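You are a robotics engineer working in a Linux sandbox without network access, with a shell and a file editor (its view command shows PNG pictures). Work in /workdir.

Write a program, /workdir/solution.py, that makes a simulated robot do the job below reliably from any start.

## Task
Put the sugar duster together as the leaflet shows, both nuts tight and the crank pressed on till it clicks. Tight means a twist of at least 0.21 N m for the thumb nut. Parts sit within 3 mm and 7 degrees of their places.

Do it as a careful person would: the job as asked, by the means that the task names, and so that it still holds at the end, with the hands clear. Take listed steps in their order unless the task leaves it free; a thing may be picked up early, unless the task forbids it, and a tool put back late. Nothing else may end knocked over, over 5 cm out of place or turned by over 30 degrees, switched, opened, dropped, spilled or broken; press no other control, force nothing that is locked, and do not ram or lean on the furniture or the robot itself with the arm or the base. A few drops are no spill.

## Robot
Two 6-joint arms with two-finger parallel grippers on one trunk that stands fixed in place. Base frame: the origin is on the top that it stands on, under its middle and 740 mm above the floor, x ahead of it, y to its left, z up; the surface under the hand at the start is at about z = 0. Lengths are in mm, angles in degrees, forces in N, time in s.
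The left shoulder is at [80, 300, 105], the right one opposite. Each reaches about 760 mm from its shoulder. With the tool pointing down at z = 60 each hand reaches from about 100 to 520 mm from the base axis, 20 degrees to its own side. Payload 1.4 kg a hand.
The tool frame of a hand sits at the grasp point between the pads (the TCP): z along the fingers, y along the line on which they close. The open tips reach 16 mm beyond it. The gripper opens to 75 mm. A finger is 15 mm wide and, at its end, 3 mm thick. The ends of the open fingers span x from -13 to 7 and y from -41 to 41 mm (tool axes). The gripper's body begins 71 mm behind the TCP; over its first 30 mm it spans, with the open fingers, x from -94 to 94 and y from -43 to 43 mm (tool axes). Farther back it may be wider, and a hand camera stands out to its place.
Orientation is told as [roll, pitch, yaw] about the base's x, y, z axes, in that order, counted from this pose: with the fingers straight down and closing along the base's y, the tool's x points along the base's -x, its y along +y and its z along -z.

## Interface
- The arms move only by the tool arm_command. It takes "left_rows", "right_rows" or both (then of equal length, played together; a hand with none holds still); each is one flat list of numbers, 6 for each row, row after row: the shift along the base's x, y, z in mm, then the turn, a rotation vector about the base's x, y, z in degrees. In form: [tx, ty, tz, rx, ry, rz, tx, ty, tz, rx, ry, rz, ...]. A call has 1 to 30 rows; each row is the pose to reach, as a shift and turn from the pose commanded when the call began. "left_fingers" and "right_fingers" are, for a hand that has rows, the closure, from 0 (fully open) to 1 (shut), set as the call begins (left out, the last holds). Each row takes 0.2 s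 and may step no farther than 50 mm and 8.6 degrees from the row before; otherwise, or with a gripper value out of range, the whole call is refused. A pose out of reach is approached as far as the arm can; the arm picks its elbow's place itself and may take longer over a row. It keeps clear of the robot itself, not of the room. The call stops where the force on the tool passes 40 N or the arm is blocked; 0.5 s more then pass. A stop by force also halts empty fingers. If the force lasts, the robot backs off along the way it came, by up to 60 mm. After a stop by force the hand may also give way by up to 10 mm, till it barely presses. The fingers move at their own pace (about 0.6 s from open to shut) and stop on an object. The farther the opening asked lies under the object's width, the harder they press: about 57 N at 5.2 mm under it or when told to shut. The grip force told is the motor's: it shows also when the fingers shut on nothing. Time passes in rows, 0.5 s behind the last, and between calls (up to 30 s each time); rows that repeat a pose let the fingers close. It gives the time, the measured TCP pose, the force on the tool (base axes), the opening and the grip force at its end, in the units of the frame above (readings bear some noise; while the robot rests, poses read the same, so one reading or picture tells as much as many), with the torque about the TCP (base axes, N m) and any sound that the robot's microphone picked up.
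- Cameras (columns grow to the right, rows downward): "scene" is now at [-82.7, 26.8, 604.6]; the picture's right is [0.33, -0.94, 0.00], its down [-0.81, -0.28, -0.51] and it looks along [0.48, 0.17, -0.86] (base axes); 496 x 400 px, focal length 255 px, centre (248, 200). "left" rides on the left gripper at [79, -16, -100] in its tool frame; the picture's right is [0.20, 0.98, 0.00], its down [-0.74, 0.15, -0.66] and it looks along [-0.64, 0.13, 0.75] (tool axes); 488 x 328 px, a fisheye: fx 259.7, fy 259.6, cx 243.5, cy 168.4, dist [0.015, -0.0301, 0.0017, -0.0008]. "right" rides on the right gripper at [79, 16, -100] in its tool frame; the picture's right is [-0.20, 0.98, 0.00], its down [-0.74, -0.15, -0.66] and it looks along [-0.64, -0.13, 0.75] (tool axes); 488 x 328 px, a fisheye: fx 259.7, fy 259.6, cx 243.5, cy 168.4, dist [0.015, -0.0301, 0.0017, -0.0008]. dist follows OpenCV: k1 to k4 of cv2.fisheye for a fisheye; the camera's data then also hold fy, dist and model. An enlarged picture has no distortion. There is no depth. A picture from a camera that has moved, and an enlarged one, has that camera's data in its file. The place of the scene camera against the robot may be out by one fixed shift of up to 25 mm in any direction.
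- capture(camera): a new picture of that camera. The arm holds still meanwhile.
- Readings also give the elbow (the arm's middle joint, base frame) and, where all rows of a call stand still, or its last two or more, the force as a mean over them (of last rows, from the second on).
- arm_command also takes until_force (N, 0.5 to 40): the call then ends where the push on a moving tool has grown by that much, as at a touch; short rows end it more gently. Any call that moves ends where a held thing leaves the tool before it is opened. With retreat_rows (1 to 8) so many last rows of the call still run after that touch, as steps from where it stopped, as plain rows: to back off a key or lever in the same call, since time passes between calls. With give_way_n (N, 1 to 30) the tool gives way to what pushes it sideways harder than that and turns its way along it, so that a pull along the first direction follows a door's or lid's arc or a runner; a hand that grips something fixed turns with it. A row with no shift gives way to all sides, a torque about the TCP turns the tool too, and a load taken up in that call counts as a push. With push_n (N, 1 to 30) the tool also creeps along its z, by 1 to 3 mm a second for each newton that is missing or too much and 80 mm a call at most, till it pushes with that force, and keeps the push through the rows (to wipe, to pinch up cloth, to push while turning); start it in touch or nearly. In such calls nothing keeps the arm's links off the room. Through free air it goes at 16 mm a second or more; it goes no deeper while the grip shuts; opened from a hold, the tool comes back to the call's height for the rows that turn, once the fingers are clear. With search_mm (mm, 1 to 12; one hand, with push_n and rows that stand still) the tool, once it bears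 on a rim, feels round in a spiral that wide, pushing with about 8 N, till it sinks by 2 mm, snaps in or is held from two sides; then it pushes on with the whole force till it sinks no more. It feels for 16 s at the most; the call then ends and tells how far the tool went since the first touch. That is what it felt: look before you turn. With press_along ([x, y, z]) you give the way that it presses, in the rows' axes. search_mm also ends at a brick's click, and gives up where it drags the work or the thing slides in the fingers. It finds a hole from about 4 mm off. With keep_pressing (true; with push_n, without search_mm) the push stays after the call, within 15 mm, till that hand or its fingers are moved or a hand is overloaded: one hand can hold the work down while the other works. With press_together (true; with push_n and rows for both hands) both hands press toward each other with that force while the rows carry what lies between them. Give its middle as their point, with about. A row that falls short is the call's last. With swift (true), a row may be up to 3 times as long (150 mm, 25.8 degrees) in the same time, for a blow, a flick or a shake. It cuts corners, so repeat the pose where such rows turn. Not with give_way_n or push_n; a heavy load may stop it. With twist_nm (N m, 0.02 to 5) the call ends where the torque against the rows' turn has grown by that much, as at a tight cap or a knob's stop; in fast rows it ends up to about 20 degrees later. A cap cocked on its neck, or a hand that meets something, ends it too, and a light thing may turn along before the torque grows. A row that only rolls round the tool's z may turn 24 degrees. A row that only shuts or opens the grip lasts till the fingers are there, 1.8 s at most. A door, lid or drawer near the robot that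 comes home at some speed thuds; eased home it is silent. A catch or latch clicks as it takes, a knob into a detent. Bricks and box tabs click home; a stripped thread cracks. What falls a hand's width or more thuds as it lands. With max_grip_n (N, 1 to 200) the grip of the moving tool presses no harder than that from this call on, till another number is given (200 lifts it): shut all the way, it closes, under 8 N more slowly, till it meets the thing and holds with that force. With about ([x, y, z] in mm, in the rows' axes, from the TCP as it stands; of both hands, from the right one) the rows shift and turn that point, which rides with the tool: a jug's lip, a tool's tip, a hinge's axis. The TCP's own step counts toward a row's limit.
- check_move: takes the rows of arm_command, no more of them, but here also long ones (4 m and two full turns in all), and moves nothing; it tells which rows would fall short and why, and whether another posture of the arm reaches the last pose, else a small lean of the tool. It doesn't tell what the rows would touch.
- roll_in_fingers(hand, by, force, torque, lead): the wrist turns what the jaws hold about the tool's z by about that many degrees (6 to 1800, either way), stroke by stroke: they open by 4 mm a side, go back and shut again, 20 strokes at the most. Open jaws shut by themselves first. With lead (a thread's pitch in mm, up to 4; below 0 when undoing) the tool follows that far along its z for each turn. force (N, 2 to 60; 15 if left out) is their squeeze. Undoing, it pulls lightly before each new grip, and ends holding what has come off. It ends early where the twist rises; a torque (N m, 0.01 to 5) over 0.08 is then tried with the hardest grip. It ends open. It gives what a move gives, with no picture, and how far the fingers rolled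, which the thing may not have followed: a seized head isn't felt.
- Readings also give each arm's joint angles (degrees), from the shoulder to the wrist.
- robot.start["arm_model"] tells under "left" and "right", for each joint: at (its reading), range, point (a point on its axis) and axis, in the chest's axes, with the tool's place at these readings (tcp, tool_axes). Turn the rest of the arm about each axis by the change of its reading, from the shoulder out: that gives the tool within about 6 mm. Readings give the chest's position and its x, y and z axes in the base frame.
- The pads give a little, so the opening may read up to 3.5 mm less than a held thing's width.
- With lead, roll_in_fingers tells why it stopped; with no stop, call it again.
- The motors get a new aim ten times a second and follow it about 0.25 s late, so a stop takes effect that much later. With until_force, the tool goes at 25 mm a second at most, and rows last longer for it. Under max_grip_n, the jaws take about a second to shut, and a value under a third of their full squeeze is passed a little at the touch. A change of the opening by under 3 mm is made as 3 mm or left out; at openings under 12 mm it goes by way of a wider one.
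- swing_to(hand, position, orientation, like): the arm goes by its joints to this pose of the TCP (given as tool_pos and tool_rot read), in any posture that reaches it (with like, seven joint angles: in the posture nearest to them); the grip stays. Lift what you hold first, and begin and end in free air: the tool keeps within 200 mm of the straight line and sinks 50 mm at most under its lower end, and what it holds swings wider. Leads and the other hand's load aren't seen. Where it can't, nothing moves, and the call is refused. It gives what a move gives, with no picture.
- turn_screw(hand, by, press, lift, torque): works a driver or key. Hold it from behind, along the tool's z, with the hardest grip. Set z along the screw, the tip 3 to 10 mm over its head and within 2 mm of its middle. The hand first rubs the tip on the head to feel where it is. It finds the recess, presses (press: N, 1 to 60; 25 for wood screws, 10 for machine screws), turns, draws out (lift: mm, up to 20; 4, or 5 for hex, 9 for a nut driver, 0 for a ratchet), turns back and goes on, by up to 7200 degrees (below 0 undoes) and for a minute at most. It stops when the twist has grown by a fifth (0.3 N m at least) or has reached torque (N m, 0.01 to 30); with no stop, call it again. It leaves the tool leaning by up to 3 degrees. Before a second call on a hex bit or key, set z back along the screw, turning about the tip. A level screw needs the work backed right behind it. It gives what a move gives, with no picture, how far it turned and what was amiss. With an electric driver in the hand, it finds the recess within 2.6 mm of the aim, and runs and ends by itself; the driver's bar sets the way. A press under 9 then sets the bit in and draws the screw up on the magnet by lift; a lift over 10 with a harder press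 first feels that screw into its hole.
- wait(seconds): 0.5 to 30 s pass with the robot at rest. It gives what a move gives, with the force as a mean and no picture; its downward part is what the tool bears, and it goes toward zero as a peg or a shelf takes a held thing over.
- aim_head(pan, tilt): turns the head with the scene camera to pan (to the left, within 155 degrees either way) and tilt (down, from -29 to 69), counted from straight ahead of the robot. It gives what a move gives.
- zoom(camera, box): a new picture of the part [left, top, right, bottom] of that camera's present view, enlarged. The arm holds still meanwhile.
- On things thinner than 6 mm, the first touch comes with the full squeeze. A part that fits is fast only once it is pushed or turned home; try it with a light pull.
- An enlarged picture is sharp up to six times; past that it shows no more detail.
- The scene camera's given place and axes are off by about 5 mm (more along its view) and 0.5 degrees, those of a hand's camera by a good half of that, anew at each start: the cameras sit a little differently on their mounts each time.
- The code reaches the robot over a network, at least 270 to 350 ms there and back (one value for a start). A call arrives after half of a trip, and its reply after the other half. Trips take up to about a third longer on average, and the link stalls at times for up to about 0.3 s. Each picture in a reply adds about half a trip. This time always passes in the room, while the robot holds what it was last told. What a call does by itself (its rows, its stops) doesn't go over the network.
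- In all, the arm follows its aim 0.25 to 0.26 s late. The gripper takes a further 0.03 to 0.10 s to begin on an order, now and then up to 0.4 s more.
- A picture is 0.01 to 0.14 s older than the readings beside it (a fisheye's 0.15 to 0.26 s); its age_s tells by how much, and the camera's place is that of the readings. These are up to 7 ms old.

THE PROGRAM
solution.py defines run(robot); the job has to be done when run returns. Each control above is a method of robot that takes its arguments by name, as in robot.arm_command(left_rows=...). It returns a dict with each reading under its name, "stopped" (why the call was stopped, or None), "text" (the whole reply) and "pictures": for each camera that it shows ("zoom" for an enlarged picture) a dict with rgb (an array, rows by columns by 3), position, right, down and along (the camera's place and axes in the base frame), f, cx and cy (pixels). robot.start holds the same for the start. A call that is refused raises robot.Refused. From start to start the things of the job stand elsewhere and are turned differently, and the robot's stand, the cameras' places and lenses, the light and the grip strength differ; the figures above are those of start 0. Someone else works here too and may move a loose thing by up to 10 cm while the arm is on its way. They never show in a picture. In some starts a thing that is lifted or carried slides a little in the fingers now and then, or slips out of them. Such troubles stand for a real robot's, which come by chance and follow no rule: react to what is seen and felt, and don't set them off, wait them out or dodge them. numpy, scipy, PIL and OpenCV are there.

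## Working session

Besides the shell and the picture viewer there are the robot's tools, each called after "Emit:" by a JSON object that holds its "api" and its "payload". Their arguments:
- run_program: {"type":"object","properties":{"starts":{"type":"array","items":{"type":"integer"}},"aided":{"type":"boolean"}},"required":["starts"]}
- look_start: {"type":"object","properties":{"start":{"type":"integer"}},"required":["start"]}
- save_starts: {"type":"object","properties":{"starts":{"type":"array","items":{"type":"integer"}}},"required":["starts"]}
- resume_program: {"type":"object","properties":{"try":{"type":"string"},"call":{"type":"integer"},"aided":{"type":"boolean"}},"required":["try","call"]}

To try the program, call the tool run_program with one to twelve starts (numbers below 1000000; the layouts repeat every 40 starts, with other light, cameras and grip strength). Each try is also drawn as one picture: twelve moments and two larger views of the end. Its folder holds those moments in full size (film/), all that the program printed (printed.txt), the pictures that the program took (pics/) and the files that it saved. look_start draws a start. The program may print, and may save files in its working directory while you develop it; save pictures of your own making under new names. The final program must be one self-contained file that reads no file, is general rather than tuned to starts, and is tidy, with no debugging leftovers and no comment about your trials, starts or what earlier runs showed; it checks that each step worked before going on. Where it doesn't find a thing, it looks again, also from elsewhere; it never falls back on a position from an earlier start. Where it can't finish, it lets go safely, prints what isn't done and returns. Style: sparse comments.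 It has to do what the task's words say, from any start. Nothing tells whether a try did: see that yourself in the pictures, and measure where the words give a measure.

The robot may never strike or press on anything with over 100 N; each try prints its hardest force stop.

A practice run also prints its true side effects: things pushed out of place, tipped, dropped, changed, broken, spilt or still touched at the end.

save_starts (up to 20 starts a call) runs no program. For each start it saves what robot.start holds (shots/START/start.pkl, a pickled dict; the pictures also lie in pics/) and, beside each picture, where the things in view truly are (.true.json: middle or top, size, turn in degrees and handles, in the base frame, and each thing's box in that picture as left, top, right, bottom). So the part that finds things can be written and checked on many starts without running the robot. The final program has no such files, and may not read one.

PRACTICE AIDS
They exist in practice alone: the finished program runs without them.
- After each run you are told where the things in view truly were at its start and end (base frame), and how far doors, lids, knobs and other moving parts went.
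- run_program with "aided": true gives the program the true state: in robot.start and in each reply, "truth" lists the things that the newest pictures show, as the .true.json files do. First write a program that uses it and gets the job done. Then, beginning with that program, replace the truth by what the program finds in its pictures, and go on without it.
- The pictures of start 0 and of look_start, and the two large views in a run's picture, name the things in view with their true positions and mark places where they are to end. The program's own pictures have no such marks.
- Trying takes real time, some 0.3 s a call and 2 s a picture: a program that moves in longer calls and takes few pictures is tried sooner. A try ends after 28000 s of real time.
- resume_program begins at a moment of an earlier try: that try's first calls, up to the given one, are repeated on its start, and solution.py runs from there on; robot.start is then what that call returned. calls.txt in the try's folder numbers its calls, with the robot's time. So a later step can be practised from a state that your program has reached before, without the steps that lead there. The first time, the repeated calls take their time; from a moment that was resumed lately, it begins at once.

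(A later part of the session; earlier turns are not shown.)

```bash
cd /workdir && cat src/a_math.py src/b_shape.py src/c_vision.py
```

```text
"""Assembles the sugar duster in the order of its leaflet. Lengths are in mm, angles in degrees."""
import itertools
from dataclasses import dataclass, field

import cv2
import numpy as np
from scipy.spatial import ConvexHull
from scipy.spatial.transform import Rotation

norm = np.linalg.norm


class Trouble(Exception):
    """A step did not work out."""


# ---------------------------------------------------------------- poses

def turn(axis, angle):
    c, s = np.cos(np.radians(angle)), np.sin(np.radians(angle))
    i, j = (axis + 1) % 3, (axis + 2) % 3
    R = np.eye(3)
    R[i, i], R[i, j], R[j, i], R[j, j] = c, -s, s, c
    return R


def pose(p=(0, 0, 0), R=np.eye(3)):
    T = np.eye(4)
    T[:3, :3], T[:3, 3] = R, p
    return T


def upright(x, y, z, yaw=0):
    return pose((x, y, z), turn(2, yaw))


def raised(T, height):
    return pose((0, 0, height)) @ T


def spun(T, angle):
    return T @ upright(0, 0, 0, angle)


def facing_away(T):
    return T if T[:2, 0] @ T[:2, 3] > 0 else spun(T, 180)


def inv(T):
    return pose(-T[:3, :3].T @ T[:3, 3], T[:3, :3].T)


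def apply(T, P):
    return np.asarray(P, float) @ T[:3, :3].T + T[:3, 3]


def expm(x):
    return pose(x[:3], cv2.Rodrigues(np.radians(x[3:], dtype=float))[0])


def logm(T):
    return np.r_[T[:3, 3], Rotation.from_matrix(T[:3, :3]).as_rotvec(degrees=True)]


def yaw_of(T):
    return np.degrees(np.arctan2(T[1, 0] - T[0, 1], T[0, 0] + T[1, 1]))


def lean_of(T):
    return np.degrees(np.arccos(np.clip(T[2, 2], -1, 1)))


def wrap(angle, period=360):
    return (angle + period / 2) % period - period / 2


def spread(*sigmas):
    return np.diag(np.square(sigmas, dtype=float))


def axes(right, down, along):
    U, _, V = np.linalg.svd(np.array([right, down, along]).T)
    return U @ V


# ---------------------------------------------------------------- shapes

class Cylinder:
    def __init__(self, r, z0, z1, at=(0, 0)):
        self.r, self.z0, self.z1, self.at = r, z0, z1, np.array(at)

    def span(self, P, D):
        Q = P[:, :2] - self.at
        a, b = (D[:, :2] ** 2).sum(1) + 1e-12, (Q * D[:, :2]).sum(1)
        w = np.sqrt(np.maximum(b * b - a * ((Q * Q).sum(1) - self.r ** 2), 0))
        t = (np.array([self.z0, self.z1]) - P[:, 2:]) / (D[:, 2:] + 1e-12)
        return np.maximum((-b - w) / a, t.min(1)), np.minimum((-b + w) / a, t.max(1))

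    def distance(self, P):
        side = np.hypot(P[:, 0] - self.at[0], P[:, 1] - self.at[1]) - self.r
        end = np.maximum(self.z0 - P[:, 2], P[:, 2] - self.z1)
        return np.where((side > 0) & (end > 0), np.hypot(side, end), np.maximum(side, end))


class Hull:
    def __init__(self, corners):
        planes = np.unique(ConvexHull(corners).equations.round(6), axis=0)
        self.normals, self.offsets = planes[:, :3], planes[:, 3]

    def span(self, P, D):
        rate = D @ self.normals.T + 1e-12
        t = -(P @ self.normals.T + self.offsets) / rate
        return np.where(rate < 0, t, -1e9).max(1), np.where(rate > 0, t, 1e9).min(1)

    def distance(self, P):
        return (P @ self.normals.T + self.offsets).max(1)


def corners(hx, hy, z, at=(0, 0), yaw=0):
    return (np.array([[-hx, -hy, z], [hx, -hy, z], [hx, hy, z], [-hx, hy, z]]) + [*at, 0]) @ turn(2, yaw).T


def block(hx, hy, z0, z1, at=(0, 0), yaw=0):
    return Hull(np.r_[corners(hx, hy, z0, at, yaw), corners(hx, hy, z1, at, yaw)])


class Shape:
    """Solids that block sight and motion, and the edges that show in a picture."""

    def __init__(self):
        self.solids, self.lines, self.circles, self.cones = [], [], [], []

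    def solid(self, body, hole=None):
        self.solids.append((body, hole))
        return self

    def tube(self, r, z0, z1, bore=0, at=(0, 0)):
        return self.solid(Cylinder(r, z0, z1, at), Cylinder(bore, z0 - 99, z1 + 99, at) if bore else None)

    def lathe(self, *profile, at=(0, 0)):
        """Edges of a turned face, given as (radius, height) pairs; it has a contour where it rises."""
        self.circles += [(*at, z, r, 0) for r, z in profile]
        self.cones += [(*at, *a, *b) for a, b in zip(profile, profile[1:]) if b[1] - a[1] > 2]
        return self

    def wire(self, r, z, half):
        self.circles += [(0, 0, z, r, half), (0, 0, z, r, -half)]
        return self

    def loop(self, points):
        self.lines += zip(points, np.roll(points, 1, 0))
        return self

    def box(self, hx, hy, z0, z1, at=(0, 0), yaw=0, bore=0):
        low, high = corners(hx, hy, z0, at, yaw), corners(hx, hy, z1, at, yaw)
        self.lines += zip(low, high)
        if bore:
            self.loop(corners(bore, bore, z1, at, yaw))
        hole = block(bore, bore, z0 - 99, z1 + 99, at, yaw) if bore else None
        return self.loop(high).solid(Hull(np.r_[low, high]), hole)

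    def outline(self, eye, step):
        """Points along the edges as seen from the eye, and the edges' directions there."""
        lines, P, D = list(self.lines), [], []
        for x, y, r0, z0, r1, z1 in self.cones:
            level = r0 + (r1 - r0) * (eye[2] - z0) / (z1 - z0)
            half = np.arccos(np.clip(level / (np.hypot(eye[0] - x, eye[1] - y) + 1e-9), -1, 1))
            for a in np.arctan2(eye[1] - y, eye[0] - x) + np.array([-half, half]):
                lines.append([np.array([x + r * np.cos(a), y + r * np.sin(a), z]) for r, z in ((r0, z0), (r1, z1))])
        for a, b in lines:
            n = max(2, int(norm(b - a) / step))
            P.append(a + (b - a) * (np.arange(n)[:, None] + .5) / n)
            D.append(np.tile((b - a) / norm(b - a), (n, 1)))
        for x, y, z, r, half in self.circles:
            t = np.linspace(0, 2 * np.pi, max(8, int(2 * np.pi * r / step)), endpoint=False)
            P.append(np.c_[x + r * np.cos(t), y + r * np.sin(t), z + 0 * t])
            D.append(np.c_[-np.sin(t), np.cos(t), 0 * t])
            if half:
                sideways = np.cross(D[-1], eye - P[-1])
                P[-1] += np.sign(half) * max(abs(half), .27 * step) * sideways / norm(sideways, axis=1)[:, None]
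        return np.vstack(P), np.vstack(D)

    def hides(self, eye, P):
        reach = norm(eye - P, axis=1)
        D = (eye - P) / reach[:, None]
        hidden = np.zeros(len(P), bool)
        for body, hole in self.solids:
            a, b = body.span(P, D)
            a, b = np.maximum(a, 0), np.minimum(b, reach)
            depth = b - a
            if hole:
                c, d = hole.span(P, D)
                depth -= np.maximum(0, np.minimum(b, d) - np.maximum(a, c))
            hidden |= depth > .4
        return hidden

    def seen(self, eye, step):
        P, D = self.outline(eye, step)
        shown = ~self.hides(eye, P)
        return P[shown], D[shown]

    def distance(self, P):
        return np.min([np.maximum(body.distance(P), -hole.distance(P)) if hole else body.distance(P)
                       for body, hole in self.solids], axis=0)


# ---------------------------------------------------------------- fitting shapes to pictures

class View:
    """A pinhole picture, taken from the camera pose T."""

    def __init__(self, picture, T):
        self.rgb, self.f, self.T = np.asarray(picture['rgb']), picture['f'], T
        self.centre = np.array([picture['cx'], picture['cy']]) - .5
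        self.size = np.array(self.rgb.shape[1::-1])
        self.image = cv2.GaussianBlur(self.rgb.astype(np.float32), (0, 0), .8)
        self.gx = cv2.Sobel(self.image, -1, 1, 0, scale=1 / 8)
        self.gy = cv2.Sobel(self.image, -1, 0, 1, scale=1 / 8)
        self.maps, self.colours = None, None

    def pixels(self, P):
        C = (P - self.T[:3, 3]) @ self.T[:3, :3]
        return C[..., :2] / np.maximum(C[..., 2:], 1) * self.f + self.centre

    def ground(self, u, z):
        rays = np.c_[(u - self.centre) / self.f, np.ones(len(u))] @ self.T[:3, :3].T
        return self.T[:3, 3] + rays * (z - self.T[2, 3]) / np.minimum(rays[:, 2:], -1e-6)

    def inside(self, u, border=3):
        return ((u > border) & (u < self.size - 1 - border)).all(-1)

    def across(self, P, D):
        u = self.pixels(P)
        t = self.pixels(P + .05 * D) - u
        return u, np.c_[-t[:, 1], t[:, 0]] / (norm(t, axis=1)[:, None] + 1e-12)

    def lookup(self, table, u, outside, *layer):
        shown = self.inside(u, 0)
        u = np.where(shown[..., None], u + .5, 0).astype(int)
        return np.where(shown, table[(*layer, u[..., 1], u[..., 0])], outside)

    def directions(self, P, D):
        n = self.across(P, D)[1]
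        return np.round(np.arctan2(n[:, 1], n[:, 0]) * 8 / np.pi).astype(int) % 8

    def painted(self, colour):
        if self.colours is None:
            r, g, b = np.log(self.image + 8).transpose(2, 0, 1)
            red, yellow = (r - g > .5) & (b - g < .3), (b - g < -.42) & (r - g <= .5) & (r - g > -.1)
            plain, light = ~red & ~yellow & (r - g > -.17) & (b - g < .3), g - np.median(g)
            self.colours = dict(red=red, yellow=yellow, plain=plain, dark=plain & (light < -.2), pale=plain & (light > 0))
        return self.colours[colour]

    def edge_maps(self):
        """Distance to the nearest edge, for each of eight edge directions."""
        if self.maps is None:
            angle, strength = slopes(self.gx, self.gy)
            dx, dy = ((16 * strength * f(angle)).astype(np.int16) for f in (np.cos, np.sin))
            edge = cv2.Canny(dx, dy, 30, 60, L2gradient=True) > 0
            alike = [edge & (np.abs(np.cos(angle - k * np.pi / 8)) > .94) for k in range(8)]
            self.maps = np.array([cv2.distanceTransform((~a).astype(np.uint8), cv2.DIST_L2, 3) for a in alike])
        return self.maps

    def edges_near(self, u, n, reach):
        """Offsets along n and strengths of the three best edges at each point."""
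        steps = np.arange(-reach - 1, reach + 1.01, .5)
        X, Y = ((u[:, i, None] + n[:, i, None] * steps).astype(np.float32) for i in (0, 1))
        gx, gy = (cv2.remap(g, X, Y, cv2.INTER_CUBIC) for g in (self.gx, self.gy))
        nx, ny = n[:, 0, None, None], n[:, 1, None, None]
        a, along = np.sqrt(((gx * nx + gy * ny) ** 2).mean(2)), np.sqrt(((gy * nx - gx * ny) ** 2).mean(2))
        m = a[:, 1:-1]
        peak = np.where((m > a[:, :-2]) & (m >= a[:, 2:]) & (m > 1.2) & (along[:, 1:-1] < .5 * m + .3), m, 0)
        i, k = np.arange(len(u))[:, None], np.argsort(-peak, axis=1)[:, :3]
        bend = np.minimum(a[i, k] - 2 * a[i, k + 1] + a[i, k + 2], -1e-6)
        return np.where(peak[i, k] > 0, steps[k + 1] + .25 * (a[i, k] - a[i, k + 2]) / bend, 1e3), peak[i, k]


def slopes(gx, gy):
    xx, yy, xy = (gx * gx).mean(2), (gy * gy).mean(2), (gx * gy).mean(2)
    return .5 * np.arctan2(2 * xy, xx - yy), np.sqrt((xx + yy) / 2 + np.hypot((xx - yy) / 2, xy))


@dataclass
class Match:
    T: np.ndarray
    share: float = 0.
    count: int = 0
    information: np.ndarray = None


class Fit:
    """Finds the pose T of a rigid group of (shape, pose in the group) behind (shape, world pose) covers."""

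    def __init__(self, view, group, T, cov, covers=()):
        self.view, self.group, self.prior, self.cov, self.covers = view, group, T, cov, list(covers)
        self.weight = np.linalg.inv(cov)

    def visible(self, T, spacing):
        eye = self.view.T[:3, 3]
        step = spacing * norm(eye - T[:3, 3]) / self.view.f
        parts = [(shape.outline(apply(inv(T @ S), eye), step), S) for shape, S in self.group]
        P = np.vstack([apply(S, p) for (p, _), S in parts])
        D = np.vstack([d @ S[:3, :3].T for (_, d), S in parts])
        W = apply(T, P)
        keep = np.flatnonzero(self.view.inside(self.view.pixels(W)))
        for shape, S in [(shape, T @ S) for shape, S in self.group] + self.covers:
            S = inv(S)
            keep = keep[~shape.hides(apply(S, eye), apply(S, W[keep]))]
        return P[keep], D[keep]

    def search(self, seed):
        T, view, rng = self.prior, self.view, np.random.default_rng(seed)
        P, D = self.visible(T, 5)
        if len(P) < 12:
            return T
        some = rng.permutation(len(P))[:160]
        P, D = P[some], D[some]
        way = view.directions(apply(T, P), D @ T[:3, :3].T)
        best, cov = np.zeros((1, 6)), self.cov
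        for cap in (24, 14, 9, 6, 4, 3):
            X = np.r_[best, rng.multivariate_normal(best[:10].mean(0), cov, 1200 if len(best) == 1 else 400)]
            R = T[:3, :3] @ Rotation.from_rotvec(X[:, 3:], degrees=True).as_matrix()
            u = view.pixels(P @ R.transpose(0, 2, 1) + apply(T, X[:, :3])[:, None])
            miss = np.minimum(view.lookup(view.edge_maps(), u, .7 * cap, way) / cap, 1)
            best = X[np.argsort(miss.mean(1) + .002 * ((X @ self.weight) * X).sum(1))[:24]]
            cov = 1.3 * np.cov(best.T) + 1e-3 * self.cov
        return T @ expm(best[0])

    def refine(self, T):
        view = self.view
        for reach, sigma in ((6, 3), (4, 1.5), (3, .8), (2, .6)):
            P, D = self.visible(T, 4)
            if len(P) < 12:
                return Match(T)
            u, n = view.across(apply(T, P), D @ T[:3, :3].T)
            offsets, strengths = view.edges_near(u, n, reach)
            rows = np.arange(len(P))
            for _ in range(4):
                E = offsets - ((view.pixels(apply(T, P)) - u) * n).sum(1)[:, None]
                W = np.minimum(strengths / 6, 1) / (1 + (E / sigma) ** 2) ** 2
                e, w = E[rows, W.argmax(1)], .2 * W.max(1)
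                S = inv(view.T) @ T
                C = apply(S, P)
                g = np.c_[n, -(n * C[:, :2]).sum(1) / C[:, 2]] * view.f / C[:, 2:] @ S[:3, :3]
                J = np.c_[g, np.radians(np.cross(P, g))]
                H = (J.T * w) @ J
                T = T @ expm(np.linalg.solve(H + self.weight, (J.T * w) @ e + self.weight @ logm(inv(T) @ self.prior)))
        return Match(T, np.mean(np.abs(e) < 1), len(P), H)

    def best(self, enough=.75, tries=3):
        found = []
        for seed in range(tries):
            found.append(self.refine(self.search(seed)))
            if found[-1].share > enough:
                break
        return max(found, key=lambda match: match.share * min(match.count, 40))
```

```bash
cd /workdir && cat src/d_parts.py src/e_arm.py
```

```text
# ---------------------------------------------------------------- the kit

@dataclass
class Grip:
    """The fingers close on this width round a point of the part, their lowest corner at its height."""
    at: tuple
    width: float
    azimuths: tuple = (0,)

    def tool(self, azimuth, tilt):
        x = .5 + tilt / 12
        T = pose(np.add(self.at, [0, 0, (6.5 - x) * np.sin(np.radians(tilt))]), tool_axes(azimuth, tilt))
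        return T @ pose((-x, 0, -16))


@dataclass(eq=False)
class Kind:
    """A sort of part. Its frame is under the middle of its foot; a symmetry of 0 means round."""
    name: str
    shape: Shape
    radius: float
    height: float
    paint: list
    grips: list = field(default_factory=list)
    symmetry: float = 0
    squeeze: float = 200


@dataclass(eq=False)
class Thing:
    kind: Kind
    T: np.ndarray

    def item(self):
        return self.kind.shape, self.T

    def box(self, border=0):
        r = self.kind.radius + border
        t = np.radians(np.arange(0, 360, 45))
        return apply(self.T, [(r * np.cos(a), r * np.sin(a), z) for a in t for z in (0, self.kind.height)])


SPAN = 98


def base_shape():
    shape = Shape().solid(block(124.7, 74.65, 0, 13.4)).loop(corners(124.7, 74.65, 13.4))
    shape.tube(4, 14, 38).lathe((4, 14), (4, 37), (3, 38))
    for x in (-SPAN, SPAN):
        shape.box(13.85, 13.85, 14, 44, (x, 0), bore=8.3)
    return shape


def ring_shape():
    return Shape().tube(16, 0, 9, 5.45).lathe((16, 0), (16, 9), (5.45, 9), (4.45, 8))


def pan_shape():
    return (Shape().tube(61, 0, 4).tube(62.4, 6, 14, 62).tube(65.7, 19, 20, 64.4).tube(10, 0, 22)
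            .lathe((61, 0), (66, 20), (64.4, 20), (60.5, 4), (10, 4), (10, 22), (8, 24)))


def grid_shape():
    shape = Shape().tube(16, 0, 26, 11.5).lathe((16, 0), (16, 26), (11.5, 26)).tube(57, 7.7, 7.75, 55)
    for r in np.linspace(23.5, 56, 5):
        shape.wire(r, 7.75, .6)
    return shape


def column_shape():
    return Shape().box(8, 8, 2, 105).loop(corners(8, 8, 2)).tube(2.9, 105, 123).lathe((2.9, 105), (2.9, 123), (2, 124))


def bridge_shape(r=31.9, bore=22.2, half=13, length=112, hole=3.9):
    shape = Shape().tube(r, 0, 10, bore).lathe((r, 0), (r, 10), (bore, 10), (bore, 0))
    for s in (-1, 1):
        shape.solid(block((length - 26) / 2, half, 0, 10, (s * (length + 26) / 2, 0))).lathe((hole, 10), at=(s * SPAN, 0))
        for z in (0, 10):
            edge = np.array([(s * x, y, z) for x, y in ((30, -half), (length, -half), (length, half), (30, half))])
            shape.lines += zip(edge, edge[1:])
    return shape


def nut_shape():
    return Shape().tube(7.7, 0, 4).tube(13.7, 4, 14, 3.25).lathe((7.7, 0), (7.7, 4), (13.7, 4), (13.7, 14), (3.25, 14))


def collar_shape(cup=24.4, floor=19):
    return (Shape().tube(21, 2, 16, 17).tube(28, 16, floor, 17).tube(28, floor, 30, cup)
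            .lathe((19.1, 0), (21, 2), (21, 16), (28, 16), (28, 30), (cup, 30), (cup, floor), (17, floor)))


def tube_shape():
    return Shape().tube(24, 1, 52, 21).lathe((24, 1), (24, 52), (21, 52), (21, 0))


def cup_shape(bore=17.7, body=20.5, under=46, low=1):
    return (Shape().tube(body, low, under, bore).tube(27, under, 55, bore)
            .lathe((body, low), (body, under), (27, under), (27, 55), (bore, 55)))


def paddle_shape(r=17, fin=14.2, half=1.3, shaft=4, shoulder=79, tip=3):
    shape = Shape().tube(shaft, 0, shoulder).tube(tip, shoulder, 89)
    shape.lathe((shaft, fin), (shaft, shoulder), (tip, shoulder), (tip, 88))
    for yaw in range(0, 360, 60):
        shape.box((r - 4) / 2, half, 0, fin, ((r + 4) / 2, 0), yaw)
    return shape


def lid_shape():
    return (Shape().tube(17.3, 1, 6, 7.4).tube(27, 6, 16, 7.4)
            .lathe((17.3, 1), (17.3, 6), (27, 6), (27, 16), (7.4, 16)))


def bush_shape():
    return Shape().tube(7, .8, 10, 4.3).tube(12, 10, 20, 4.3).lathe((7, .8), (7, 10), (12, 10), (12, 20), (4.3, 20))


def crank_shape():
    return (Shape().tube(11, 0, 15.2).tube(9, 15, 17.3).lathe((11, 0), (11, 15.2), (9.1, 17.3))
            .box(21.5, 6, 0, 7, (30.5, 0)).tube(5.7, 7, 29.5, at=(46, 0)).tube(7.5, 22, 26, at=(46, 0))
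            .lathe((5.7, 7), (8, 25.5), (6, 29.5), at=(46, 0)))


def tray_shape(hx, hy):
    return Shape().solid(block(hx, hy, 0, 12), block(hx - 7, hy - 7, -9, 99)).loop(corners(hx, hy, 12.1))


def room_shape():
    """The leaflet and the walls, as they stand behind and beside the hopper tray."""
    leaflet = Hull([(x, y, z) for y in (-262, 166) for x, z in ((168, 0), (215, 300), (360, 0), (360, 300))])
    return Shape().solid(leaflet).solid(block(200, 1500, 0, 900, (555, 0))).solid(block(1500, 200, 0, 900, (0, -525)))


def dabs(colour, r, z, at=(0, 0)):
    t = np.radians(np.arange(20, 360, 45))
    return [(colour, np.c_[at[0] + r * np.cos(t), at[1] + r * np.sin(t), z + 0 * t])]


ASKEW = (0, -20, 20, -35, 35, -48, 48)
BASE = Kind('base', base_shape(), 146, 44, [('pale', corners(110, 60, 14)), ('pale', corners(50, 45, 14))], symmetry=180)
RING = Kind('bearing ring', ring_shape(), 16, 9, dabs('pale', 11, 9), [Grip((0, 0, 1.5), 32)])
PAN = Kind('catch pan', pan_shape(), 66, 24, dabs('plain', 35, 4), [Grip((0, 0, 7), 20)])
GRID = Kind('wire grid', grid_shape(), 57, 26, dabs('red', 13.5, 26), [Grip((0, 0, 11), 32)])
COLUMN = Kind('column', column_shape(), 12, 124, dabs('plain', 4, 70), [Grip((0, 0, 78), 16)], 90)
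BRIDGE = Kind('bridge', bridge_shape(), 113, 10, dabs('red', 27, 10) + [('red', corners(80, 7, 10))],
              [Grip((0, 0, -1), 64, ASKEW)], 180)
NUT = Kind('thumb nut', nut_shape(), 14, 14, dabs('yellow', 9, 14), [Grip((0, 0, 2.5), 28)])
COLLAR = Kind('spout collar', collar_shape(), 28, 30, dabs('dark', 25, 28), [Grip((0, 0, 15), 56)])
TUBE = Kind('hopper tube', tube_shape(), 24, 52, dabs('plain', 22.5, 52), [Grip((0, 0, 28), 48)])
CUP = Kind('sieve cup', cup_shape(), 27, 55, dabs('yellow', 22, 55), [Grip((0, 0, 45), 54)], squeeze=20)
PADDLE = Kind('paddle', paddle_shape(), 17, 89, dabs('plain', 2, 40), [Grip((0, 0, 60), 8, (0, -15, 15, 30))], 60)
LID = Kind('lid', lid_shape(), 27, 16, dabs('red', 18, 16), [Grip((0, 0, 7.5), 54)])
BUSH = Kind('bush', bush_shape(), 12, 20, dabs('yellow', 8.5, 20), [Grip((0, 0, 11.5), 24)])
CRANK = Kind('crank', crank_shape(), 53, 30, dabs('dark', 6, 17) + dabs('red', 3, 24, (46, 0)),
             [Grip((0, 0, 3), 22, ASKEW + tuple(a + 180 for a in ASKEW))], 360)

HOLDER = Kind('holder', Shape().box(14.5, 14.5, 0, 20, bore=9).loop(corners(14.5, 14.5, 0)), 21, 20, [], symmetry=90)
HOPPER_TRAY = Kind('hopper tray', tray_shape(160, 135), 210, 13, [], symmetry=180)
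PAN_TRAY = Kind('pan tray', tray_shape(160, 145), 216, 13, [], symmetry=180)
TRAY_SIZES = {HOPPER_TRAY: (160, 135), PAN_TRAY: (160, 145)}
ROOM = Kind('room', room_shape(), 2000, 900, [])
POST = Kind('post', Shape().tube(50, 0, 700), 50, 700, [])
SHOULDER = Kind('shoulder', Shape().tube(52, 0, 150).solid(block(38, 102, 0, 21)), 110, 150, [])


# ---------------------------------------------------------------- the arms

DOWN = np.diag([-1., 1, -1])
LOWEST, HIGHEST = np.array([-148, -88, 22, -88, 2, -118]), np.array([173, 118, 175, 88, 178, 118])
STIFFNESS = np.radians([80, 80, 80, 10, 10, 10])  # N m per degree
SLIDING = np.array([.33, 1.15, .65, .65, .7, .5])  # lag of a joint that moves
STICKING = np.array([.55, 1.6, .95, .85, .95, .8])  # lag at which it breaks loose
LEAST_STEP = np.array([.3, .35, .3, .2, .2, .3])
SCATTER = np.array([.08, .1, .1, .07, .07, .1])  # of the place where a joint stops
BENDING = np.array([0, .035, .1, .26, 1.4, 0])  # degrees per N m between motor and link
# Unknown at the start: the joints' zeros, the place of the arm's root and that of its camera.
ARM_ERRORS = np.array([1.5, .8, 1, 3.5, 3, 3.5, 10, 6, 4, .5, .7, .01, 1.8, 1.8, 1.8, .25, .25, .25])
TIP = np.array([.5, 0, 16])


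def tool_axes(azimuth, tilt):
    return turn(2, azimuth) @ turn(1, -tilt) @ DOWN


def finger(side, growth=0):
    rings = ((16, -5, 3), (-40, -62, 19), (-62, -97, 25))
    return np.array([(x, side * y, z + growth) for z, back, thick in rings
                     for x in (back - growth, 6.5 + growth) for y in (-growth / 2, thick + growth)])


FINGERS = {side: Shape().solid(Hull(finger(side, 1.5))) for side in (-1, 1)}


class Arm:
    """One arm. Joint angles q are as read; poses T are true ones, by way of the fitted errors."""

    def __init__(self, robot, hand):
        self.robot, self.hand = robot, hand
        s = self.side = 1 if hand == 'left' else -1
        self.root = pose((60, 300 * s, 0))
        self.mount = pose((78.3, -16.2 * s, -99.6),
                          axes([.203 * s, .979, 0], [-.739, .153 * s, -.656], [-.643, .133 * s, .755]))
        self.lens = robot.start['pictures'][hand]
        self.errors, self.sag, self.way = np.zeros(len(ARM_ERRORS)), np.zeros(6), np.zeros(6)
        self.note(robot.start)
        self.aim = self.q

    def chain(self, q):
        s = self.side
        A = turn(2, -s * q[0])
        B, C, D = (A @ turn(1, a) for a in (q[1], q[1] + q[2] - 90, q[1] + q[2] + q[3] - 180))
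        E = D @ turn(0, s * (q[4] - 90))
        F = E @ turn(2, s * q[5])
        points = np.cumsum([self.root[:3, 3] + [0, 0, 105], 20 * A[:, 0], 264 * B[:, 2], C @ [245, 0, 60],
                            -74 * D[:, 2], np.zeros(3)], axis=0)
        hinges = np.array([-s * A[:, 2], A[:, 1], A[:, 1], A[:, 1], s * D[:, 0], s * E[:, 2]])
        return pose(points[5] + F @ [-44.05, 0, -166.27], F @ DOWN), points, hinges

    def solve(self, T):
        s, F = self.side, T[:3, :3] @ DOWN
        wrist = T[:3, 3] + F @ [44.05, 0, 166.27] - self.root[:3, 3] - [0, 0, 105]
        heading = np.degrees(np.arctan2(wrist[1], wrist[0]))
        G = turn(2, -heading) @ F
        pitch, forearm = np.arctan2(G[0, 2], G[2, 2]), np.hypot(245, 60)
        x, z = np.hypot(*wrist[:2]) - 20 + 74 * np.sin(pitch), wrist[2] + 74 * np.cos(pitch)
        bend = np.arccos(np.clip((x * x + z * z - 264 ** 2 - forearm ** 2) / (2 * 264 * forearm), -1, 1))
        q2 = np.arctan2(x, z) - np.arctan2(forearm * np.sin(bend), 264 + forearm * np.cos(bend))
        q3 = bend + np.arctan2(60, 245)
        return np.degrees([np.radians(-s * heading), q2, q3, pitch + np.pi - q2 - q3,
                           np.pi / 2 - s * np.arcsin(np.clip(G[1, 2], -1, 1)), s * np.arctan2(G[1, 0], G[1, 1])])

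    def droop(self, q):
        T, P, hinges = self.chain(q)
        centres = np.r_[(P[:4] + P[1:5]) / 2, [P[4], P[4] + 70 * T[:3, 2]]]
        masses = np.array([0, 1, 1, .4, .4, .7])
        levers = np.array([masses[j:] @ (centres[j:] - P[j]) for j in range(6)])
        return BENDING * 9.81e-3 * (levers[:, 0] * hinges[:, 1] - levers[:, 1] * hinges[:, 0])

    def tool(self, q=None, errors=None):
        q, errors = self.q if q is None else q, self.errors if errors is None else errors
        return self.root @ expm(errors[6:12]) @ inv(self.root) @ self.chain(q + errors[:6] + self.droop(q))[0]

    def camera(self, q=None, errors=None):
        return self.tool(q, errors) @ self.mount @ expm((self.errors if errors is None else errors)[12:])

    def joints(self, T, exact=True):
        q = self.solve(self.root @ inv(self.root @ expm(self.errors[6:12])) @ T) - self.errors[:6]
        return q - self.droop(q) if exact else q

    def leeway(self, q):
        return min((q - LOWEST).min(), (HIGHEST - q).min())

    def note(self, reply):
        R = Rotation.from_euler('xyz', reply[self.hand + '_tool_rot'], degrees=True).as_matrix() @ DOWN
        T, angles = pose(reply[self.hand + '_tool_pos'], R), np.delete(reply[self.hand + '_joint angles'], 2)
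        read, P, hinges = self.chain(angles)
        J = np.r_[np.radians(np.cross(hinges, T[:3, 3] - P)).T, hinges.T, 2.5 * np.eye(6)]
        gap = np.r_[(T - read)[:3, 3], logm(T @ inv(read))[3:], np.zeros(6)]
        self.q = angles + np.linalg.lstsq(J, gap, rcond=None)[0]
        self.opening, self.reply = reply[self.hand + '_opening'], reply
        self.force = np.array(reply[self.hand + '_wrist_force'])
        self.torque = np.array(reply[self.hand + '_wrist_torque'])

    def swing(self, q):
        T = self.chain(q)[0]
        angles = Rotation.from_matrix(T[:3, :3] @ DOWN).as_euler('xyz', degrees=True)
        self.note(self.robot.swing_to(hand=self.hand, position=T[:3, 3].tolist(), orientation=angles.tolist(),
                                      like=np.insert(q, 2, 0).tolist()))
        self.aim = self.q if self.reply['stopped'] else q

    def send(self, aims, opening=None, **options):
        """Commands the joint angles one row each, with more rows where a step is too long."""
        path = [self.aim]
        for q in aims:
            step = logm(inv(self.chain(path[-1])[0]) @ self.chain(q)[0])
            n = 1 + int(max(norm(step[:3]) / 44, norm(step[3:]) / 7.6))
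            path += list(np.linspace(path[-1], q, n + 1)[1:])
        if opening is not None:
            options[self.hand + '_fingers'] = float(np.clip(1 - opening / 75, 0, 1))
        for i in range(1, len(path), 30):
            start, rows = self.chain(self.aim)[0], []
            for q in path[i:i + 30]:
                T = self.chain(q)[0]
                rows += [*(T - start)[:3, 3].tolist(), *logm(T @ inv(start))[3:].tolist()]
            self.note(self.robot.arm_command(**{self.hand + '_rows': rows}, **options))
            self.aim = self.q if self.reply['stopped'] else q
            if self.reply['stopped']:
                raise Trouble(f"the {self.hand} arm stopped: {self.reply['stopped']}")

    def follow(self, path, hold=1, learn=True, **options):
        """Moves through the joint angles, leading each joint by its friction lag."""
        aims, last, moved = [], self.q, np.zeros(6)
        for q in path:
            moved = np.where((q - last) * moved < 0, 0, moved) + q - last
            self.way, last = np.where(np.abs(moved) > .15, np.sign(moved), self.way), q
            aims.append(q + self.sag + SLIDING * self.way)
        self.send(aims + aims[-1:] * hold, **options)
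        if learn:
            self.sag += np.where(np.abs(moved) > 1, np.clip(last - self.q, -.6, .6) * .7, 0)

    def slide(self, T, pace=8, **options):
        """Moves the tool in a straight line, by the pace in each row."""
        start = self.tool()
        step = logm(inv(start) @ T)
        n = 1 + int(max(norm(step[:3]), 5 * norm(step[3:])) / pace)
        self.follow([self.joints(start @ expm(step * (i + 1) / n)) for i in range(n)], **options)

    def rates(self, point):
        """How far a point that rides with the tool moves and turns for a degree of each joint."""
        _, P, hinges = self.chain(self.q + self.errors[:6])
        return np.r_[np.radians(np.cross(hinges, point - self.errors[6:9] - P)).T, hinges.T]

    def miss(self, G, goal):
        T = self.tool() @ G
        return np.r_[(goal - T)[:3, 3], logm(goal @ inv(T))[3:]]

    def nudge(self, G, goal, weights, learn=True):
        """One step of the tool's frame G toward the goal, by those joints that can make it cleanly."""
        J, miss = self.rates(goal[:3, 3]) * weights[:, None], self.miss(G, goal) * weights
        least, step = miss @ miss, np.zeros(6)
        for used in itertools.product((0, 1), repeat=6):
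            trial = np.linalg.lstsq(J * used, miss, rcond=None)[0] * used
            trial = np.sign(trial) * np.maximum(np.abs(trial), LEAST_STEP)
            scatter = SCATTER * used * np.where(trial * self.way < 0, 1.5, 1) * norm(J, axis=0)
            cost = np.sum((miss - J @ trial) ** 2) + scatter @ scatter
            if cost < least:
                least, step = cost, trial
        if not step.any():
            return False
        q, way = self.q, np.sign(step)
        aim = q + self.sag + step + SLIDING * way
        self.send([q + self.sag + way * np.maximum(STICKING, SLIDING + np.abs(step) / 2), aim, aim])
        self.way = np.where(way, way, self.way)
        log('     nudge', step, 'got', self.q - q, 'miss', self.miss(G, goal))
        if learn:
            self.sag += np.abs(way) * np.clip(q + step - self.q, -.4, .4) * .6
        return True

    def approach(self, G, goal, weights, heights, tries=4):
        """Comes down over the goal through the heights, and evens out at the last."""
        for height in heights:
            self.nudge(G, raised(goal, height), weights)
        for _ in range(tries):
            if not self.nudge(G, raised(goal, heights[-1]), weights * [1, 1, .5, 1, 1, 1]):
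                break

    def lead(self, point, force, twist=0):
        """The joints' lead that makes the point press down with the force and turn with the twist."""
        J = self.rates(point)
        return (-force * np.degrees(J[2]) / 1000 + twist * J[5]) / STIFFNESS

    def grip(self, opening, **options):
        self.send([self.aim] * 2, opening=opening, **options)

    def fingers(self):
        T = self.tool()
        return [(shape, T @ pose((0, side * self.opening / 2, 0))) for side, shape in FINGERS.items()]

    def look(self, points, border=.06):
        """An enlarged picture that takes in the points."""
        T, lens = self.camera(), self.lens
        C = apply(inv(T), points)
        u = np.clip(C[:, :2] / np.maximum(C[:, 2:], 1), [-1.2, -1.15], [1.2, 1.15])
        middle, half = (u.min(0) + u.max(0)) / 2, np.ptp(u, axis=0).max() / 2 + border
        ends = middle + [[-half, 0], [half, 0]]
        ends *= (np.arctan(norm(ends, axis=1)) / norm(ends, axis=1))[:, None]
        (left, a), (right, b) = np.clip(ends * lens['f'] + [lens['cx'], lens['cy']], 0, [488, 326])
        box = [int(min(left, 448)), int((a + b) / 2), int(max(right, 40)), int((a + b) / 2) + 2]
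        return View(self.robot.zoom(camera=self.hand, box=box)['pictures']['zoom'], T)
```

```bash
cd /workdir && cat src/e_find.py src/f_calib.py src/g_plan.py src/h_bench.py
```

```text
# ---------------------------------------------------------------- finding parts

@dataclass(eq=False)
class Find:
    thing: Thing
    view: View
    share: float
    count: int


def paint_share(view, kind, R, places):
    shares = [view.lookup(view.painted(colour), view.pixels(P @ R.T + places[:, None]), False).mean(1)
              for colour, P in kind.paint]
    return np.min(shares, axis=0)


def likely_places(view, kind, z, count):
    """Upright poses at which the part's edges and colours agree best with the picture."""
    step = 5 if kind.radius > 60 else 2.5
    yaws = np.arange(0, kind.symmetry, min(20, 700 / kind.radius)) if kind.symmetry else [0]
    u = np.mgrid[0:view.size[0]:step, 0:view.size[1]:step].reshape(2, -1).T
    places = view.ground(u, z + kind.height / 2) - [0, 0, kind.height / 2]
    cells = (u * 3 // view.size) @ [1, 3]
    near = (norm(places[:, :2], axis=1) < 950) & (places[:, 0] > -80)
    closeness = np.maximum(1 - view.edge_maps() / (1.6 * step), 0)
    closeness -= np.array([cv2.blur(layer, (41, 41)) for layer in closeness])
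    rated = []
    for yaw in yaws:
        R, chosen = turn(2, yaw), np.flatnonzero(near)
        chosen = chosen[paint_share(view, kind, R, places[chosen]) > .55]
        for cell in np.unique(cells[chosen]):
            here = places[chosen[cells[chosen] == cell]]
            T = pose(here.mean(0), R)
            P, D = kind.shape.seen(apply(inv(T), view.T[:3, 3]), 3)
            some = np.linspace(0, len(P) - 1, 56).astype(int)
            P, D = P[some] @ R.T, D[some] @ R.T
            score = view.lookup(closeness, view.pixels(P + here[:, None]), 0, view.directions(P + T[:3, 3], D)).mean(1)
            rated += [(score[i], upright(*here[i], yaw)) for i in np.argsort(-score)[:60] if score[i] > .2]
    best = []
    for _, T in sorted(rated, key=lambda entry: -entry[0]):
        if len(best) < count and all(norm((T - other)[:2, 3]) > 16 for other in best):
            best.append(T)
    return best


def find(view, kind, covers=(), heights=.5):
    """The parts of this kind that stand upright in the view."""
    finds, z = [], {BASE: 0, BRIDGE: 12, COLUMN: 4}.get(kind, 2.5)
    group = [(kind.shape, pose())] + [(HOLDER.shape, pose())] * (kind is COLUMN)
    for T in likely_places(view, kind, z, 5 if kind in (NUT, COLUMN) else 3):
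        doubt = 2 + kind.radius / 20
        cov = spread(doubt, doubt, heights, .15, .15, min(12, 450 / kind.radius) if kind.symmetry else .01)
        match = Fit(view, group, T, cov, covers).best(.8, 2)
        if match.share > .45 and paint_share(view, kind, match.T[:3, :3], match.T[None, :3, 3])[0] > .55:
            finds.append(Find(Thing(kind, match.T), view, match.share, match.count))
    return finds


# ---------------------------------------------------------------- calibration

class Calibration:
    """Fits both arms' errors to their sightings of the base, which stands flat on the table."""

    def __init__(self, arms):
        self.arms, self.sightings, self.places = arms, [], []
        self.x, self.cov = np.zeros(2 * len(ARM_ERRORS)), spread(*ARM_ERRORS, *ARM_ERRORS)

    def base_is_near(self, T):
        self.places.append([*T[:2, 3], yaw_of(T)])
        self.x = np.r_[self.x, self.places[-1]]
        self.solve()

    def base(self):
        return upright(*self.x[-3:-1], 0, self.x[-1])

    def expect(self, arm, q, place):
        """The base as the camera should see it, the unknowns that bear on that, and its slopes by them."""
        n = len(ARM_ERRORS)
        index = np.r_[n * self.arms.index(arm) + np.arange(n), 2 * n + 3 * place + np.arange(3)]
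        seen = [inv(arm.camera(q, v[:n])) @ upright(*v[n:-1], 0, v[-1])
                for v in self.x[index] + np.r_[np.zeros((1, n + 3)), .01 * np.eye(n + 3)]]
        return seen[0], index, np.array([logm(inv(seen[0]) @ T) for T in seen[1:]]).T / .01

    def solve(self):
        centre = np.r_[np.zeros(2 * len(ARM_ERRORS)), np.ravel(self.places)]
        prior = np.r_[ARM_ERRORS, ARM_ERRORS, [18, 18, 2] * len(self.places)] ** -2.
        for _ in range(3):
            H, b = np.diag(prior), prior * (centre - self.x)
            for arm, q, place, T, weight in self.sightings:
                expected, index, J = self.expect(arm, q, place)
                e = logm(inv(expected) @ T)
                H[np.ix_(index, index)] += J.T @ weight @ J
                b[index] += J.T @ weight @ e
            self.cov = np.linalg.inv(H)
            self.x = self.x + self.cov @ b
        for arm, errors in zip(self.arms, self.x[:2 * len(ARM_ERRORS)].reshape(2, -1)):
            arm.errors = errors

    def sight(self, arm, view, covers):
        """Adds the view if the base is found in it where it can be."""
        place = len(self.places) - 1
        expected, index, J = self.expect(arm, arm.q, place)
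        floor = spread(.4, .4, .4, .08, .08, .08)
        cov = J @ self.cov[np.ix_(index, index)] @ J.T + 4 * floor
        match = Fit(view, [(BASE.shape, pose())], view.T @ expected, 2 * cov, covers).best(.8, 6)
        T = inv(view.T) @ match.T
        e = logm(inv(expected) @ T)
        if match.share < .7 or match.count < 150 or e @ np.linalg.solve(cov, e) > 40:
            return False
        weight = np.linalg.inv(np.linalg.inv(match.information + 1e-6 * np.eye(6)) + floor)
        self.sightings.append((arm, arm.q, place, T, weight))
        self.solve()
        return True


# ---------------------------------------------------------------- keeping clear

def finger_points():
    top, points = finger(1), []
    for k in np.linspace(0, 2, 15):
        i = min(int(k ** 1.5 / 2 ** .5), 1)
        ring = top[4 * i:4 * i + 4] + (k ** 1.5 / 2 ** .5 - i) * (top[4 * i + 4:4 * i + 8] - top[4 * i:4 * i + 4])
        for a, b in ((0, 2), (1, 3)):
            points += list(np.linspace(ring[a], ring[b], 2 + int(norm(ring[a] - ring[b]) / 14)))
    return np.array(points)


FINGER_POINTS = finger_points()
HAND_BALLS = np.array([(x, y, -78, 23) for x in (-80, -56, -32, -8) for y in (-28, 0, 28)]
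                      + [(-44, 0, -115, 36), (-44, 0, -160, 40), (-82, 0, -105, 22)])
CAMERA_BALLS = np.array([(86, -17, -109, 23)] + [(x, -12, -115, 13) for x in (-5, 15, 35, 55)])


def balls(arm, q, opening, load=None):
    """The arm, and the points of its load, as rows of centre and radius."""
    T, P, hinges = arm.chain(q + arm.errors[:6])
    fingers = np.c_[FINGER_POINTS + [0, opening / 2, 0], np.zeros(len(FINGER_POINTS))]
    hand = [fingers, fingers * [1, -1, 1, 1], HAND_BALLS, CAMERA_BALLS * [1, arm.side, 1, 1]]
    hand = np.vstack(hand if load is None else hand + [np.c_[load, np.zeros(len(load))]])
    links = [*np.linspace(P[2], P[3], 6), P[4] + 62 * arm.side * hinges[4] + .3 * (P[3] - P[4])]
    centres = np.r_[apply(T, hand[:, :3]), links] + arm.errors[6:9]
    return np.c_[centres, np.r_[hand[:, 3], np.full(len(links), 50)]]


def clearances(sets, things, most=20):
    """The least distance of each set of balls to the table and to each of the things."""
    B = np.array(sets)
    flat = B.reshape(-1, 4)
    gaps = np.full((len(things) + 1, len(flat)), float(most))
    gaps[0] = np.minimum(flat[:, 2] - flat[:, 3], most)
    for gap, thing in zip(gaps[1:], things):
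        box = thing.box()
        low, high = box.min(0) - most, box.max(0) + most
        near = np.flatnonzero(((flat[:, :3] + flat[:, 3:] > low) & (flat[:, :3] - flat[:, 3:] < high)).all(1))
        if len(near):
            gap[near] = np.minimum(thing.kind.shape.distance(apply(inv(thing.T), flat[near, :3])) - flat[near, 3], most)
    return gaps.reshape(len(gaps), *B.shape[:2]).min(2).T


def stance_costs(arm, stances, opening, things):
    """What speaks against each stance, a list of tool poses that the hand has to pass through."""
    costs = np.full(len(stances), np.inf)
    joints = [[arm.joints(T, exact=False) for T in stance] for stance in stances]
    leeway = np.array([min(arm.leeway(q) for q in qs) for qs in joints])
    able = np.flatnonzero(leeway > 3)
    if len(able):
        gaps = clearances([np.vstack([balls(arm, q, opening) for q in joints[i]]) for i in able], things)
        first = np.array([joints[i][0] for i in able])
        costs[able] = (np.where(gaps.min(1) > .8, .25 * (np.maximum(8 - gaps, 0) ** 2).sum(1), np.inf)
                       + .08 * np.maximum(14 - leeway[able], 0) ** 2
                       + .03 * np.abs(first[:, 4] - 90) + .01 * np.abs(first[:, 5]))
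    return costs


def route(arm, goal, things, load=None, wanted=16):
    """Joint angles from here to the goal, rising no more than the things ask for."""
    options = []
    for shoulder, elbow in ((0, 0), (-4, -2), (-8, -4), (-14, -5), (-12, -14), (-24, -4), (-24, -18), (-40, 0), (-40, -20)):
        rise = np.array([0, shoulder, elbow, -shoulder - elbow, 0, 0])
        high = [np.clip(q + rise, np.minimum(LOWEST + 4, q), np.maximum(HIGHEST - 4, q)) for q in (arm.q, goal)]
        stops, path = [arm.q, *high, goal], []
        for a, b in zip(stops, stops[1:]):
            n = int(np.ceil(np.abs((b - a) / [3.5, 3.5, 4, 6, 6, 8]).max()))
            path += list(np.linspace(a, b, n + 1)[1:])
        gaps = clearances([balls(arm, q, arm.opening, load) for q in [arm.q, *path]], things).min(1)
        options.append((gaps[1:-1].min(initial=99) - min(wanted, gaps[0] - 1, gaps[-1] - 1), gaps.min(), path))
        if options[-1][0] >= 0:
            break
    _, gap, path = max(options, key=lambda option: option[0])
    return path, gap


# ---------------------------------------------------------------- the bench

PARKED = np.array([0., -55, 65, 70, 90, 0])
KIT = [RING, PAN, GRID, COLUMN, COLUMN, BRIDGE, NUT, NUT, COLLAR, TUBE, CUP, PADDLE, LID, BUSH, CRANK]
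HEAD_AIMS = [(0, 47), (30, 47), (-30, 47), (-38, 68), (0, 68), (38, 68), (52, 47), (-52, 47)]
HIDDEN_SPOTS = [(90, 130), (40, 290), (150, -10), (300, 260), (0, 420), (480, 150), (330, -50), (130, -220)]


class Bench:
    """What is known of the things on the table, and the ways to look at them."""

    def __init__(self, robot):
        self.robot = robot
        self.arms = [Arm(robot, 'left'), Arm(robot, 'right')]
        self.calibration, self.head_shift = Calibration(self.arms), np.zeros(3)
        self.trunk = [Thing(POST, pose())] + [Thing(SHOULDER, arm.root) for arm in self.arms]
        self.base, self.room, self.load = None, None, None
        self.loose, self.built, self.trays, self.holders, self.views = [], [], {}, [], []

    def furniture(self):
        return [*self.trays.values(), *self.holders, *([self.room] if self.room else [])]

    def things(self):
        return self.trunk + self.furniture() + self.loose + self.built

    def covers(self, arm=None, but=()):
        near = self.loose + self.built + self.holders + ([self.load.thing] if self.load else [])
        return (arm.fingers() if arm else []) + [t.item() for t in near if t not in but]

    def move_assembly(self, T):
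        shift = T @ inv(self.base.T)
        for thing in self.built:
            thing.T = shift @ thing.T

    def park(self, arm):
        if np.abs(arm.q - PARKED).max() > 8:
            arm.follow(route(arm, PARKED, self.things())[0], learn=False)

    def travel(self, arm, q, **options):
        self.park(self.arms[1 - self.arms.index(arm)])
        load = self.load and apply(self.load.T, self.load.thing.kind.shape.outline(np.array([0, 0, 999]), 12)[0])
        path, gap = route(arm, q, self.things(), load)
        if gap < 0:
            raise Trouble('there is no clear way for the arm')
        arm.follow(path or [q], hold=3, **options)

    def head_view(self, pan, tilt):
        self.robot.aim_head(pan=float(pan), tilt=float(tilt))
        picture = self.robot.zoom(camera='scene', box=[149, 120, 347, 280])['pictures']['zoom']
        R = axes(picture['right'], picture['down'], picture['along'])
        return View(picture, pose(self.head_shift + picture['position'], R))

    def vantages(self, arm, point, count):
        """Postures well over the table from which the hand camera has the point in view."""
        rng, options = np.random.default_rng(0), []
        heading = np.degrees(np.arctan2(*(point - arm.root[:3, 3])[1::-1]))
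        for _ in range(4000):
            R = tool_axes(heading + rng.uniform(-60, 60), rng.uniform(-5, 45)) @ turn(2, rng.uniform(-60, 60))
            sight = R @ [rng.uniform(-.45, -.2), rng.uniform(-.2, .2), .94] * rng.uniform(240, 420)
            q = arm.joints(pose(point - sight - R @ arm.mount[:3, 3], R), exact=False)
            if arm.leeway(q) < 5 or abs(q[4] - 90) > 55 or abs(q[0]) > 100:
                continue
            upper_arm = np.linspace(arm.root[:3, 3], arm.chain(q)[1][2], 8)
            blocked = norm(np.linspace(point, point - sight, 12)[:, None] - upper_arm, axis=2).min() < 75
            hand = balls(arm, q, 75)
            if not blocked and hand[:, 2].min() > 160 and clearances([hand], self.things(), 40).min() > 39:
                options.append(q)
                if len(options) == count:
                    break
        return options

    def hand_view(self, arm, point, radius):
        options = self.vantages(arm, point, 25)
        if not options:
            return None
        self.travel(arm, min(options, key=lambda q: norm(q - arm.q) / 200 + arm.camera(q)[2, 2]
                             + norm(arm.camera(q)[:2, 3] - point[:2]) / 150), opening=75)
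        return arm.look(point + corners(radius * .7, radius * .7, 10))

    def calibrate(self, arm):
        options, seen = np.array(self.vantages(arm, self.base.T[:3, 3], 80)), []
        for _ in range(min(len(options), 9)):
            apart = norm(options[:, None] - (seen or [options.mean(0)]), axis=2).min(1)
            choice = apart.argmax() if seen else apart.argmin()
            self.travel(arm, options[choice], opening=75)
            view = arm.look(apply(self.calibration.base(), corners(125, 75, 14)), .08 if seen else .2)
            if self.calibration.sight(arm, view, arm.fingers()):
                seen.append(options[choice])
            elif self.follow_base(arm):
                log('base moved', self.base.T[:2, 3])
            options = np.delete(options, choice, 0)
            if len(seen) == 6:
                return
        raise Trouble('the base was not found by the hand camera')

    def follow_base(self, arm):
        """Looks for the bare base with the head, and tells whether it has been moved."""
        self.park(arm)
        finds = find(self.head_view(np.degrees(np.arctan2(self.base.T[1, 3], self.base.T[0, 3] + 160)), 53), BASE)
        best = max(finds, key=lambda f: f.share * f.count, default=None)
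        if not best or best.share < .65 or norm(logm(inv(self.base.T) @ best.thing.T)[:2]) < 12:
            return False
        self.base.T = upright(*best.thing.T[:2, 3], 0, yaw_of(best.thing.T))
        self.calibration.base_is_near(self.base.T)
        return True

    def missing(self):
        kinds = list(KIT)
        for thing in self.loose + self.built[1:] + ([self.load.thing] if self.load else []):
            kinds.remove(thing.kind)
        return kinds

    def take_stock(self, views, arm=None):
        """Adds the missing parts that the views show."""
        finds = [f for view in views for kind in set(self.missing()) for f in find(view, kind, self.covers(arm))]
        self.views += views
        for f in sorted(finds, key=lambda f: -f.share * min(f.count, 32) - .01 * f.count):
            thing, middle = f.thing, f.thing.T[None, :3, 3] + [0, 0, 6]
            taken = any(norm((t.T - thing.T)[:2, 3]) < 24 for t in self.loose)
            inside = any(t.kind.shape.distance(apply(inv(t.T), middle))[0] < 4 for t in self.trunk + self.built + [self.room] if t)
            if f.share > .6 and f.count > 24 and thing.kind in self.missing() and not taken and not inside:
                self.loose.append(thing)
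                log('found', thing.kind.name, thing.T[:3, 3], '%.2f/%d' % (f.share, f.count))
                self.furnish(thing)

    def furnish(self, thing):
        """The bridge shows where its tray and the leaflet are, and so do the columns in their holders."""
        if thing.kind is BRIDGE and not self.room:
            T = facing_away(upright(*thing.T[:2, 3], 0, yaw_of(thing.T) + 90)) @ pose((-118, 0, 0))
            self.room, self.trays[HOPPER_TRAY] = Thing(ROOM, T), Thing(HOPPER_TRAY, T)
        if thing.kind is COLUMN and len(self.holders) < 2:
            self.holders.append(Thing(HOLDER, upright(*thing.T[:2, 3], 4, yaw_of(thing.T))))
            if len(self.holders) == 2:
                a, b = (t.T[:2, 3] for t in self.holders)
                T = facing_away(upright(*(a + b) / 2, 0, np.degrees(np.arctan2(*(a - b)[::-1])) + 90))
                self.trays[PAN_TRAY] = Thing(PAN_TRAY, T @ pose((-125, 72.5, 0)))

    def see_tray(self, tray, views, doubt, arm=None):
        cov = spread(doubt, doubt, .5, .02, .02, doubt / 3)
        matches = [Fit(view, [(tray.kind.shape, pose())], tray.T, cov, self.covers(arm)).best(.7, 2) for view in views]
        best = max(matches, key=lambda match: match.share * match.count)
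        log('  tray %.2f/%d' % (best.share, best.count), logm(inv(tray.T) @ best.T))
        if best.share > .45 and best.count > 30:
            tray.T = upright(*best.T[:2, 3], 0, yaw_of(best.T))

    def ground_at(self, T):
        """The height of what lies under this place: a tray's floor or the table."""
        on_tray = any((np.abs(apply(inv(t.T), T[:3, 3])[:2]) < TRAY_SIZES[kind]).all() for kind, t in self.trays.items())
        return 4 if on_tray else 0

    def search(self):
        """Looks with the hands at the places that the head may not see, till no part is missing."""
        for (x, y), arm in itertools.product(HIDDEN_SPOTS, self.arms):
            point = apply(arm.root, [x, y * arm.side, 0])
            if not self.missing():
                break
            wanted = {kind in (RING, PAN, GRID, COLUMN, NUT) for kind in self.missing()}
            if (arm.side > 0) not in wanted or self.room and ROOM.shape.distance(apply(inv(self.room.T), point[None]))[0] < 60:
                continue
            view = self.hand_view(arm, point, 170)
            log('search', arm.hand, point, view is not None)
            self.take_stock([view] if view else [], arm)

    def survey(self):
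        for arm in self.arms:
            self.park(arm)
        views = [self.head_view(*aim) for aim in HEAD_AIMS]
        finds = [f for view in views for f in find(view, BASE, heights=12) if f.share > .65]
        if not finds:
            raise Trouble('the base was not found')
        T = max(finds, key=lambda f: f.share * f.count).thing.T
        self.base = Thing(BASE, upright(*T[:2, 3], 0, yaw_of(T)))
        self.built, self.head_shift[2] = [self.base], -T[2, 3]
        for view in views:
            view.T = raised(view.T, -T[2, 3])
        self.take_stock(views)
        self.calibration.base_is_near(self.base.T)
        for arm in self.arms:
            self.calibrate(arm)
        shift = pose((self.calibration.base() - self.base.T)[:3, 3])
        log('shift', shift[:3, 3], self.head_shift)
        self.base.T, self.head_shift = self.calibration.base(), self.head_shift + shift[:3, 3]
        for thing in self.loose + self.furniture() + views:
            thing.T = shift @ thing.T
        self.search()
        for tray in self.trays.values():
            self.see_tray(tray, self.views, 6)
        for thing in self.loose:
            if thing.kind is not BRIDGE:
                thing.T = upright(*thing.T[:2, 3], self.ground_at(thing.T), yaw_of(thing.T))
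```

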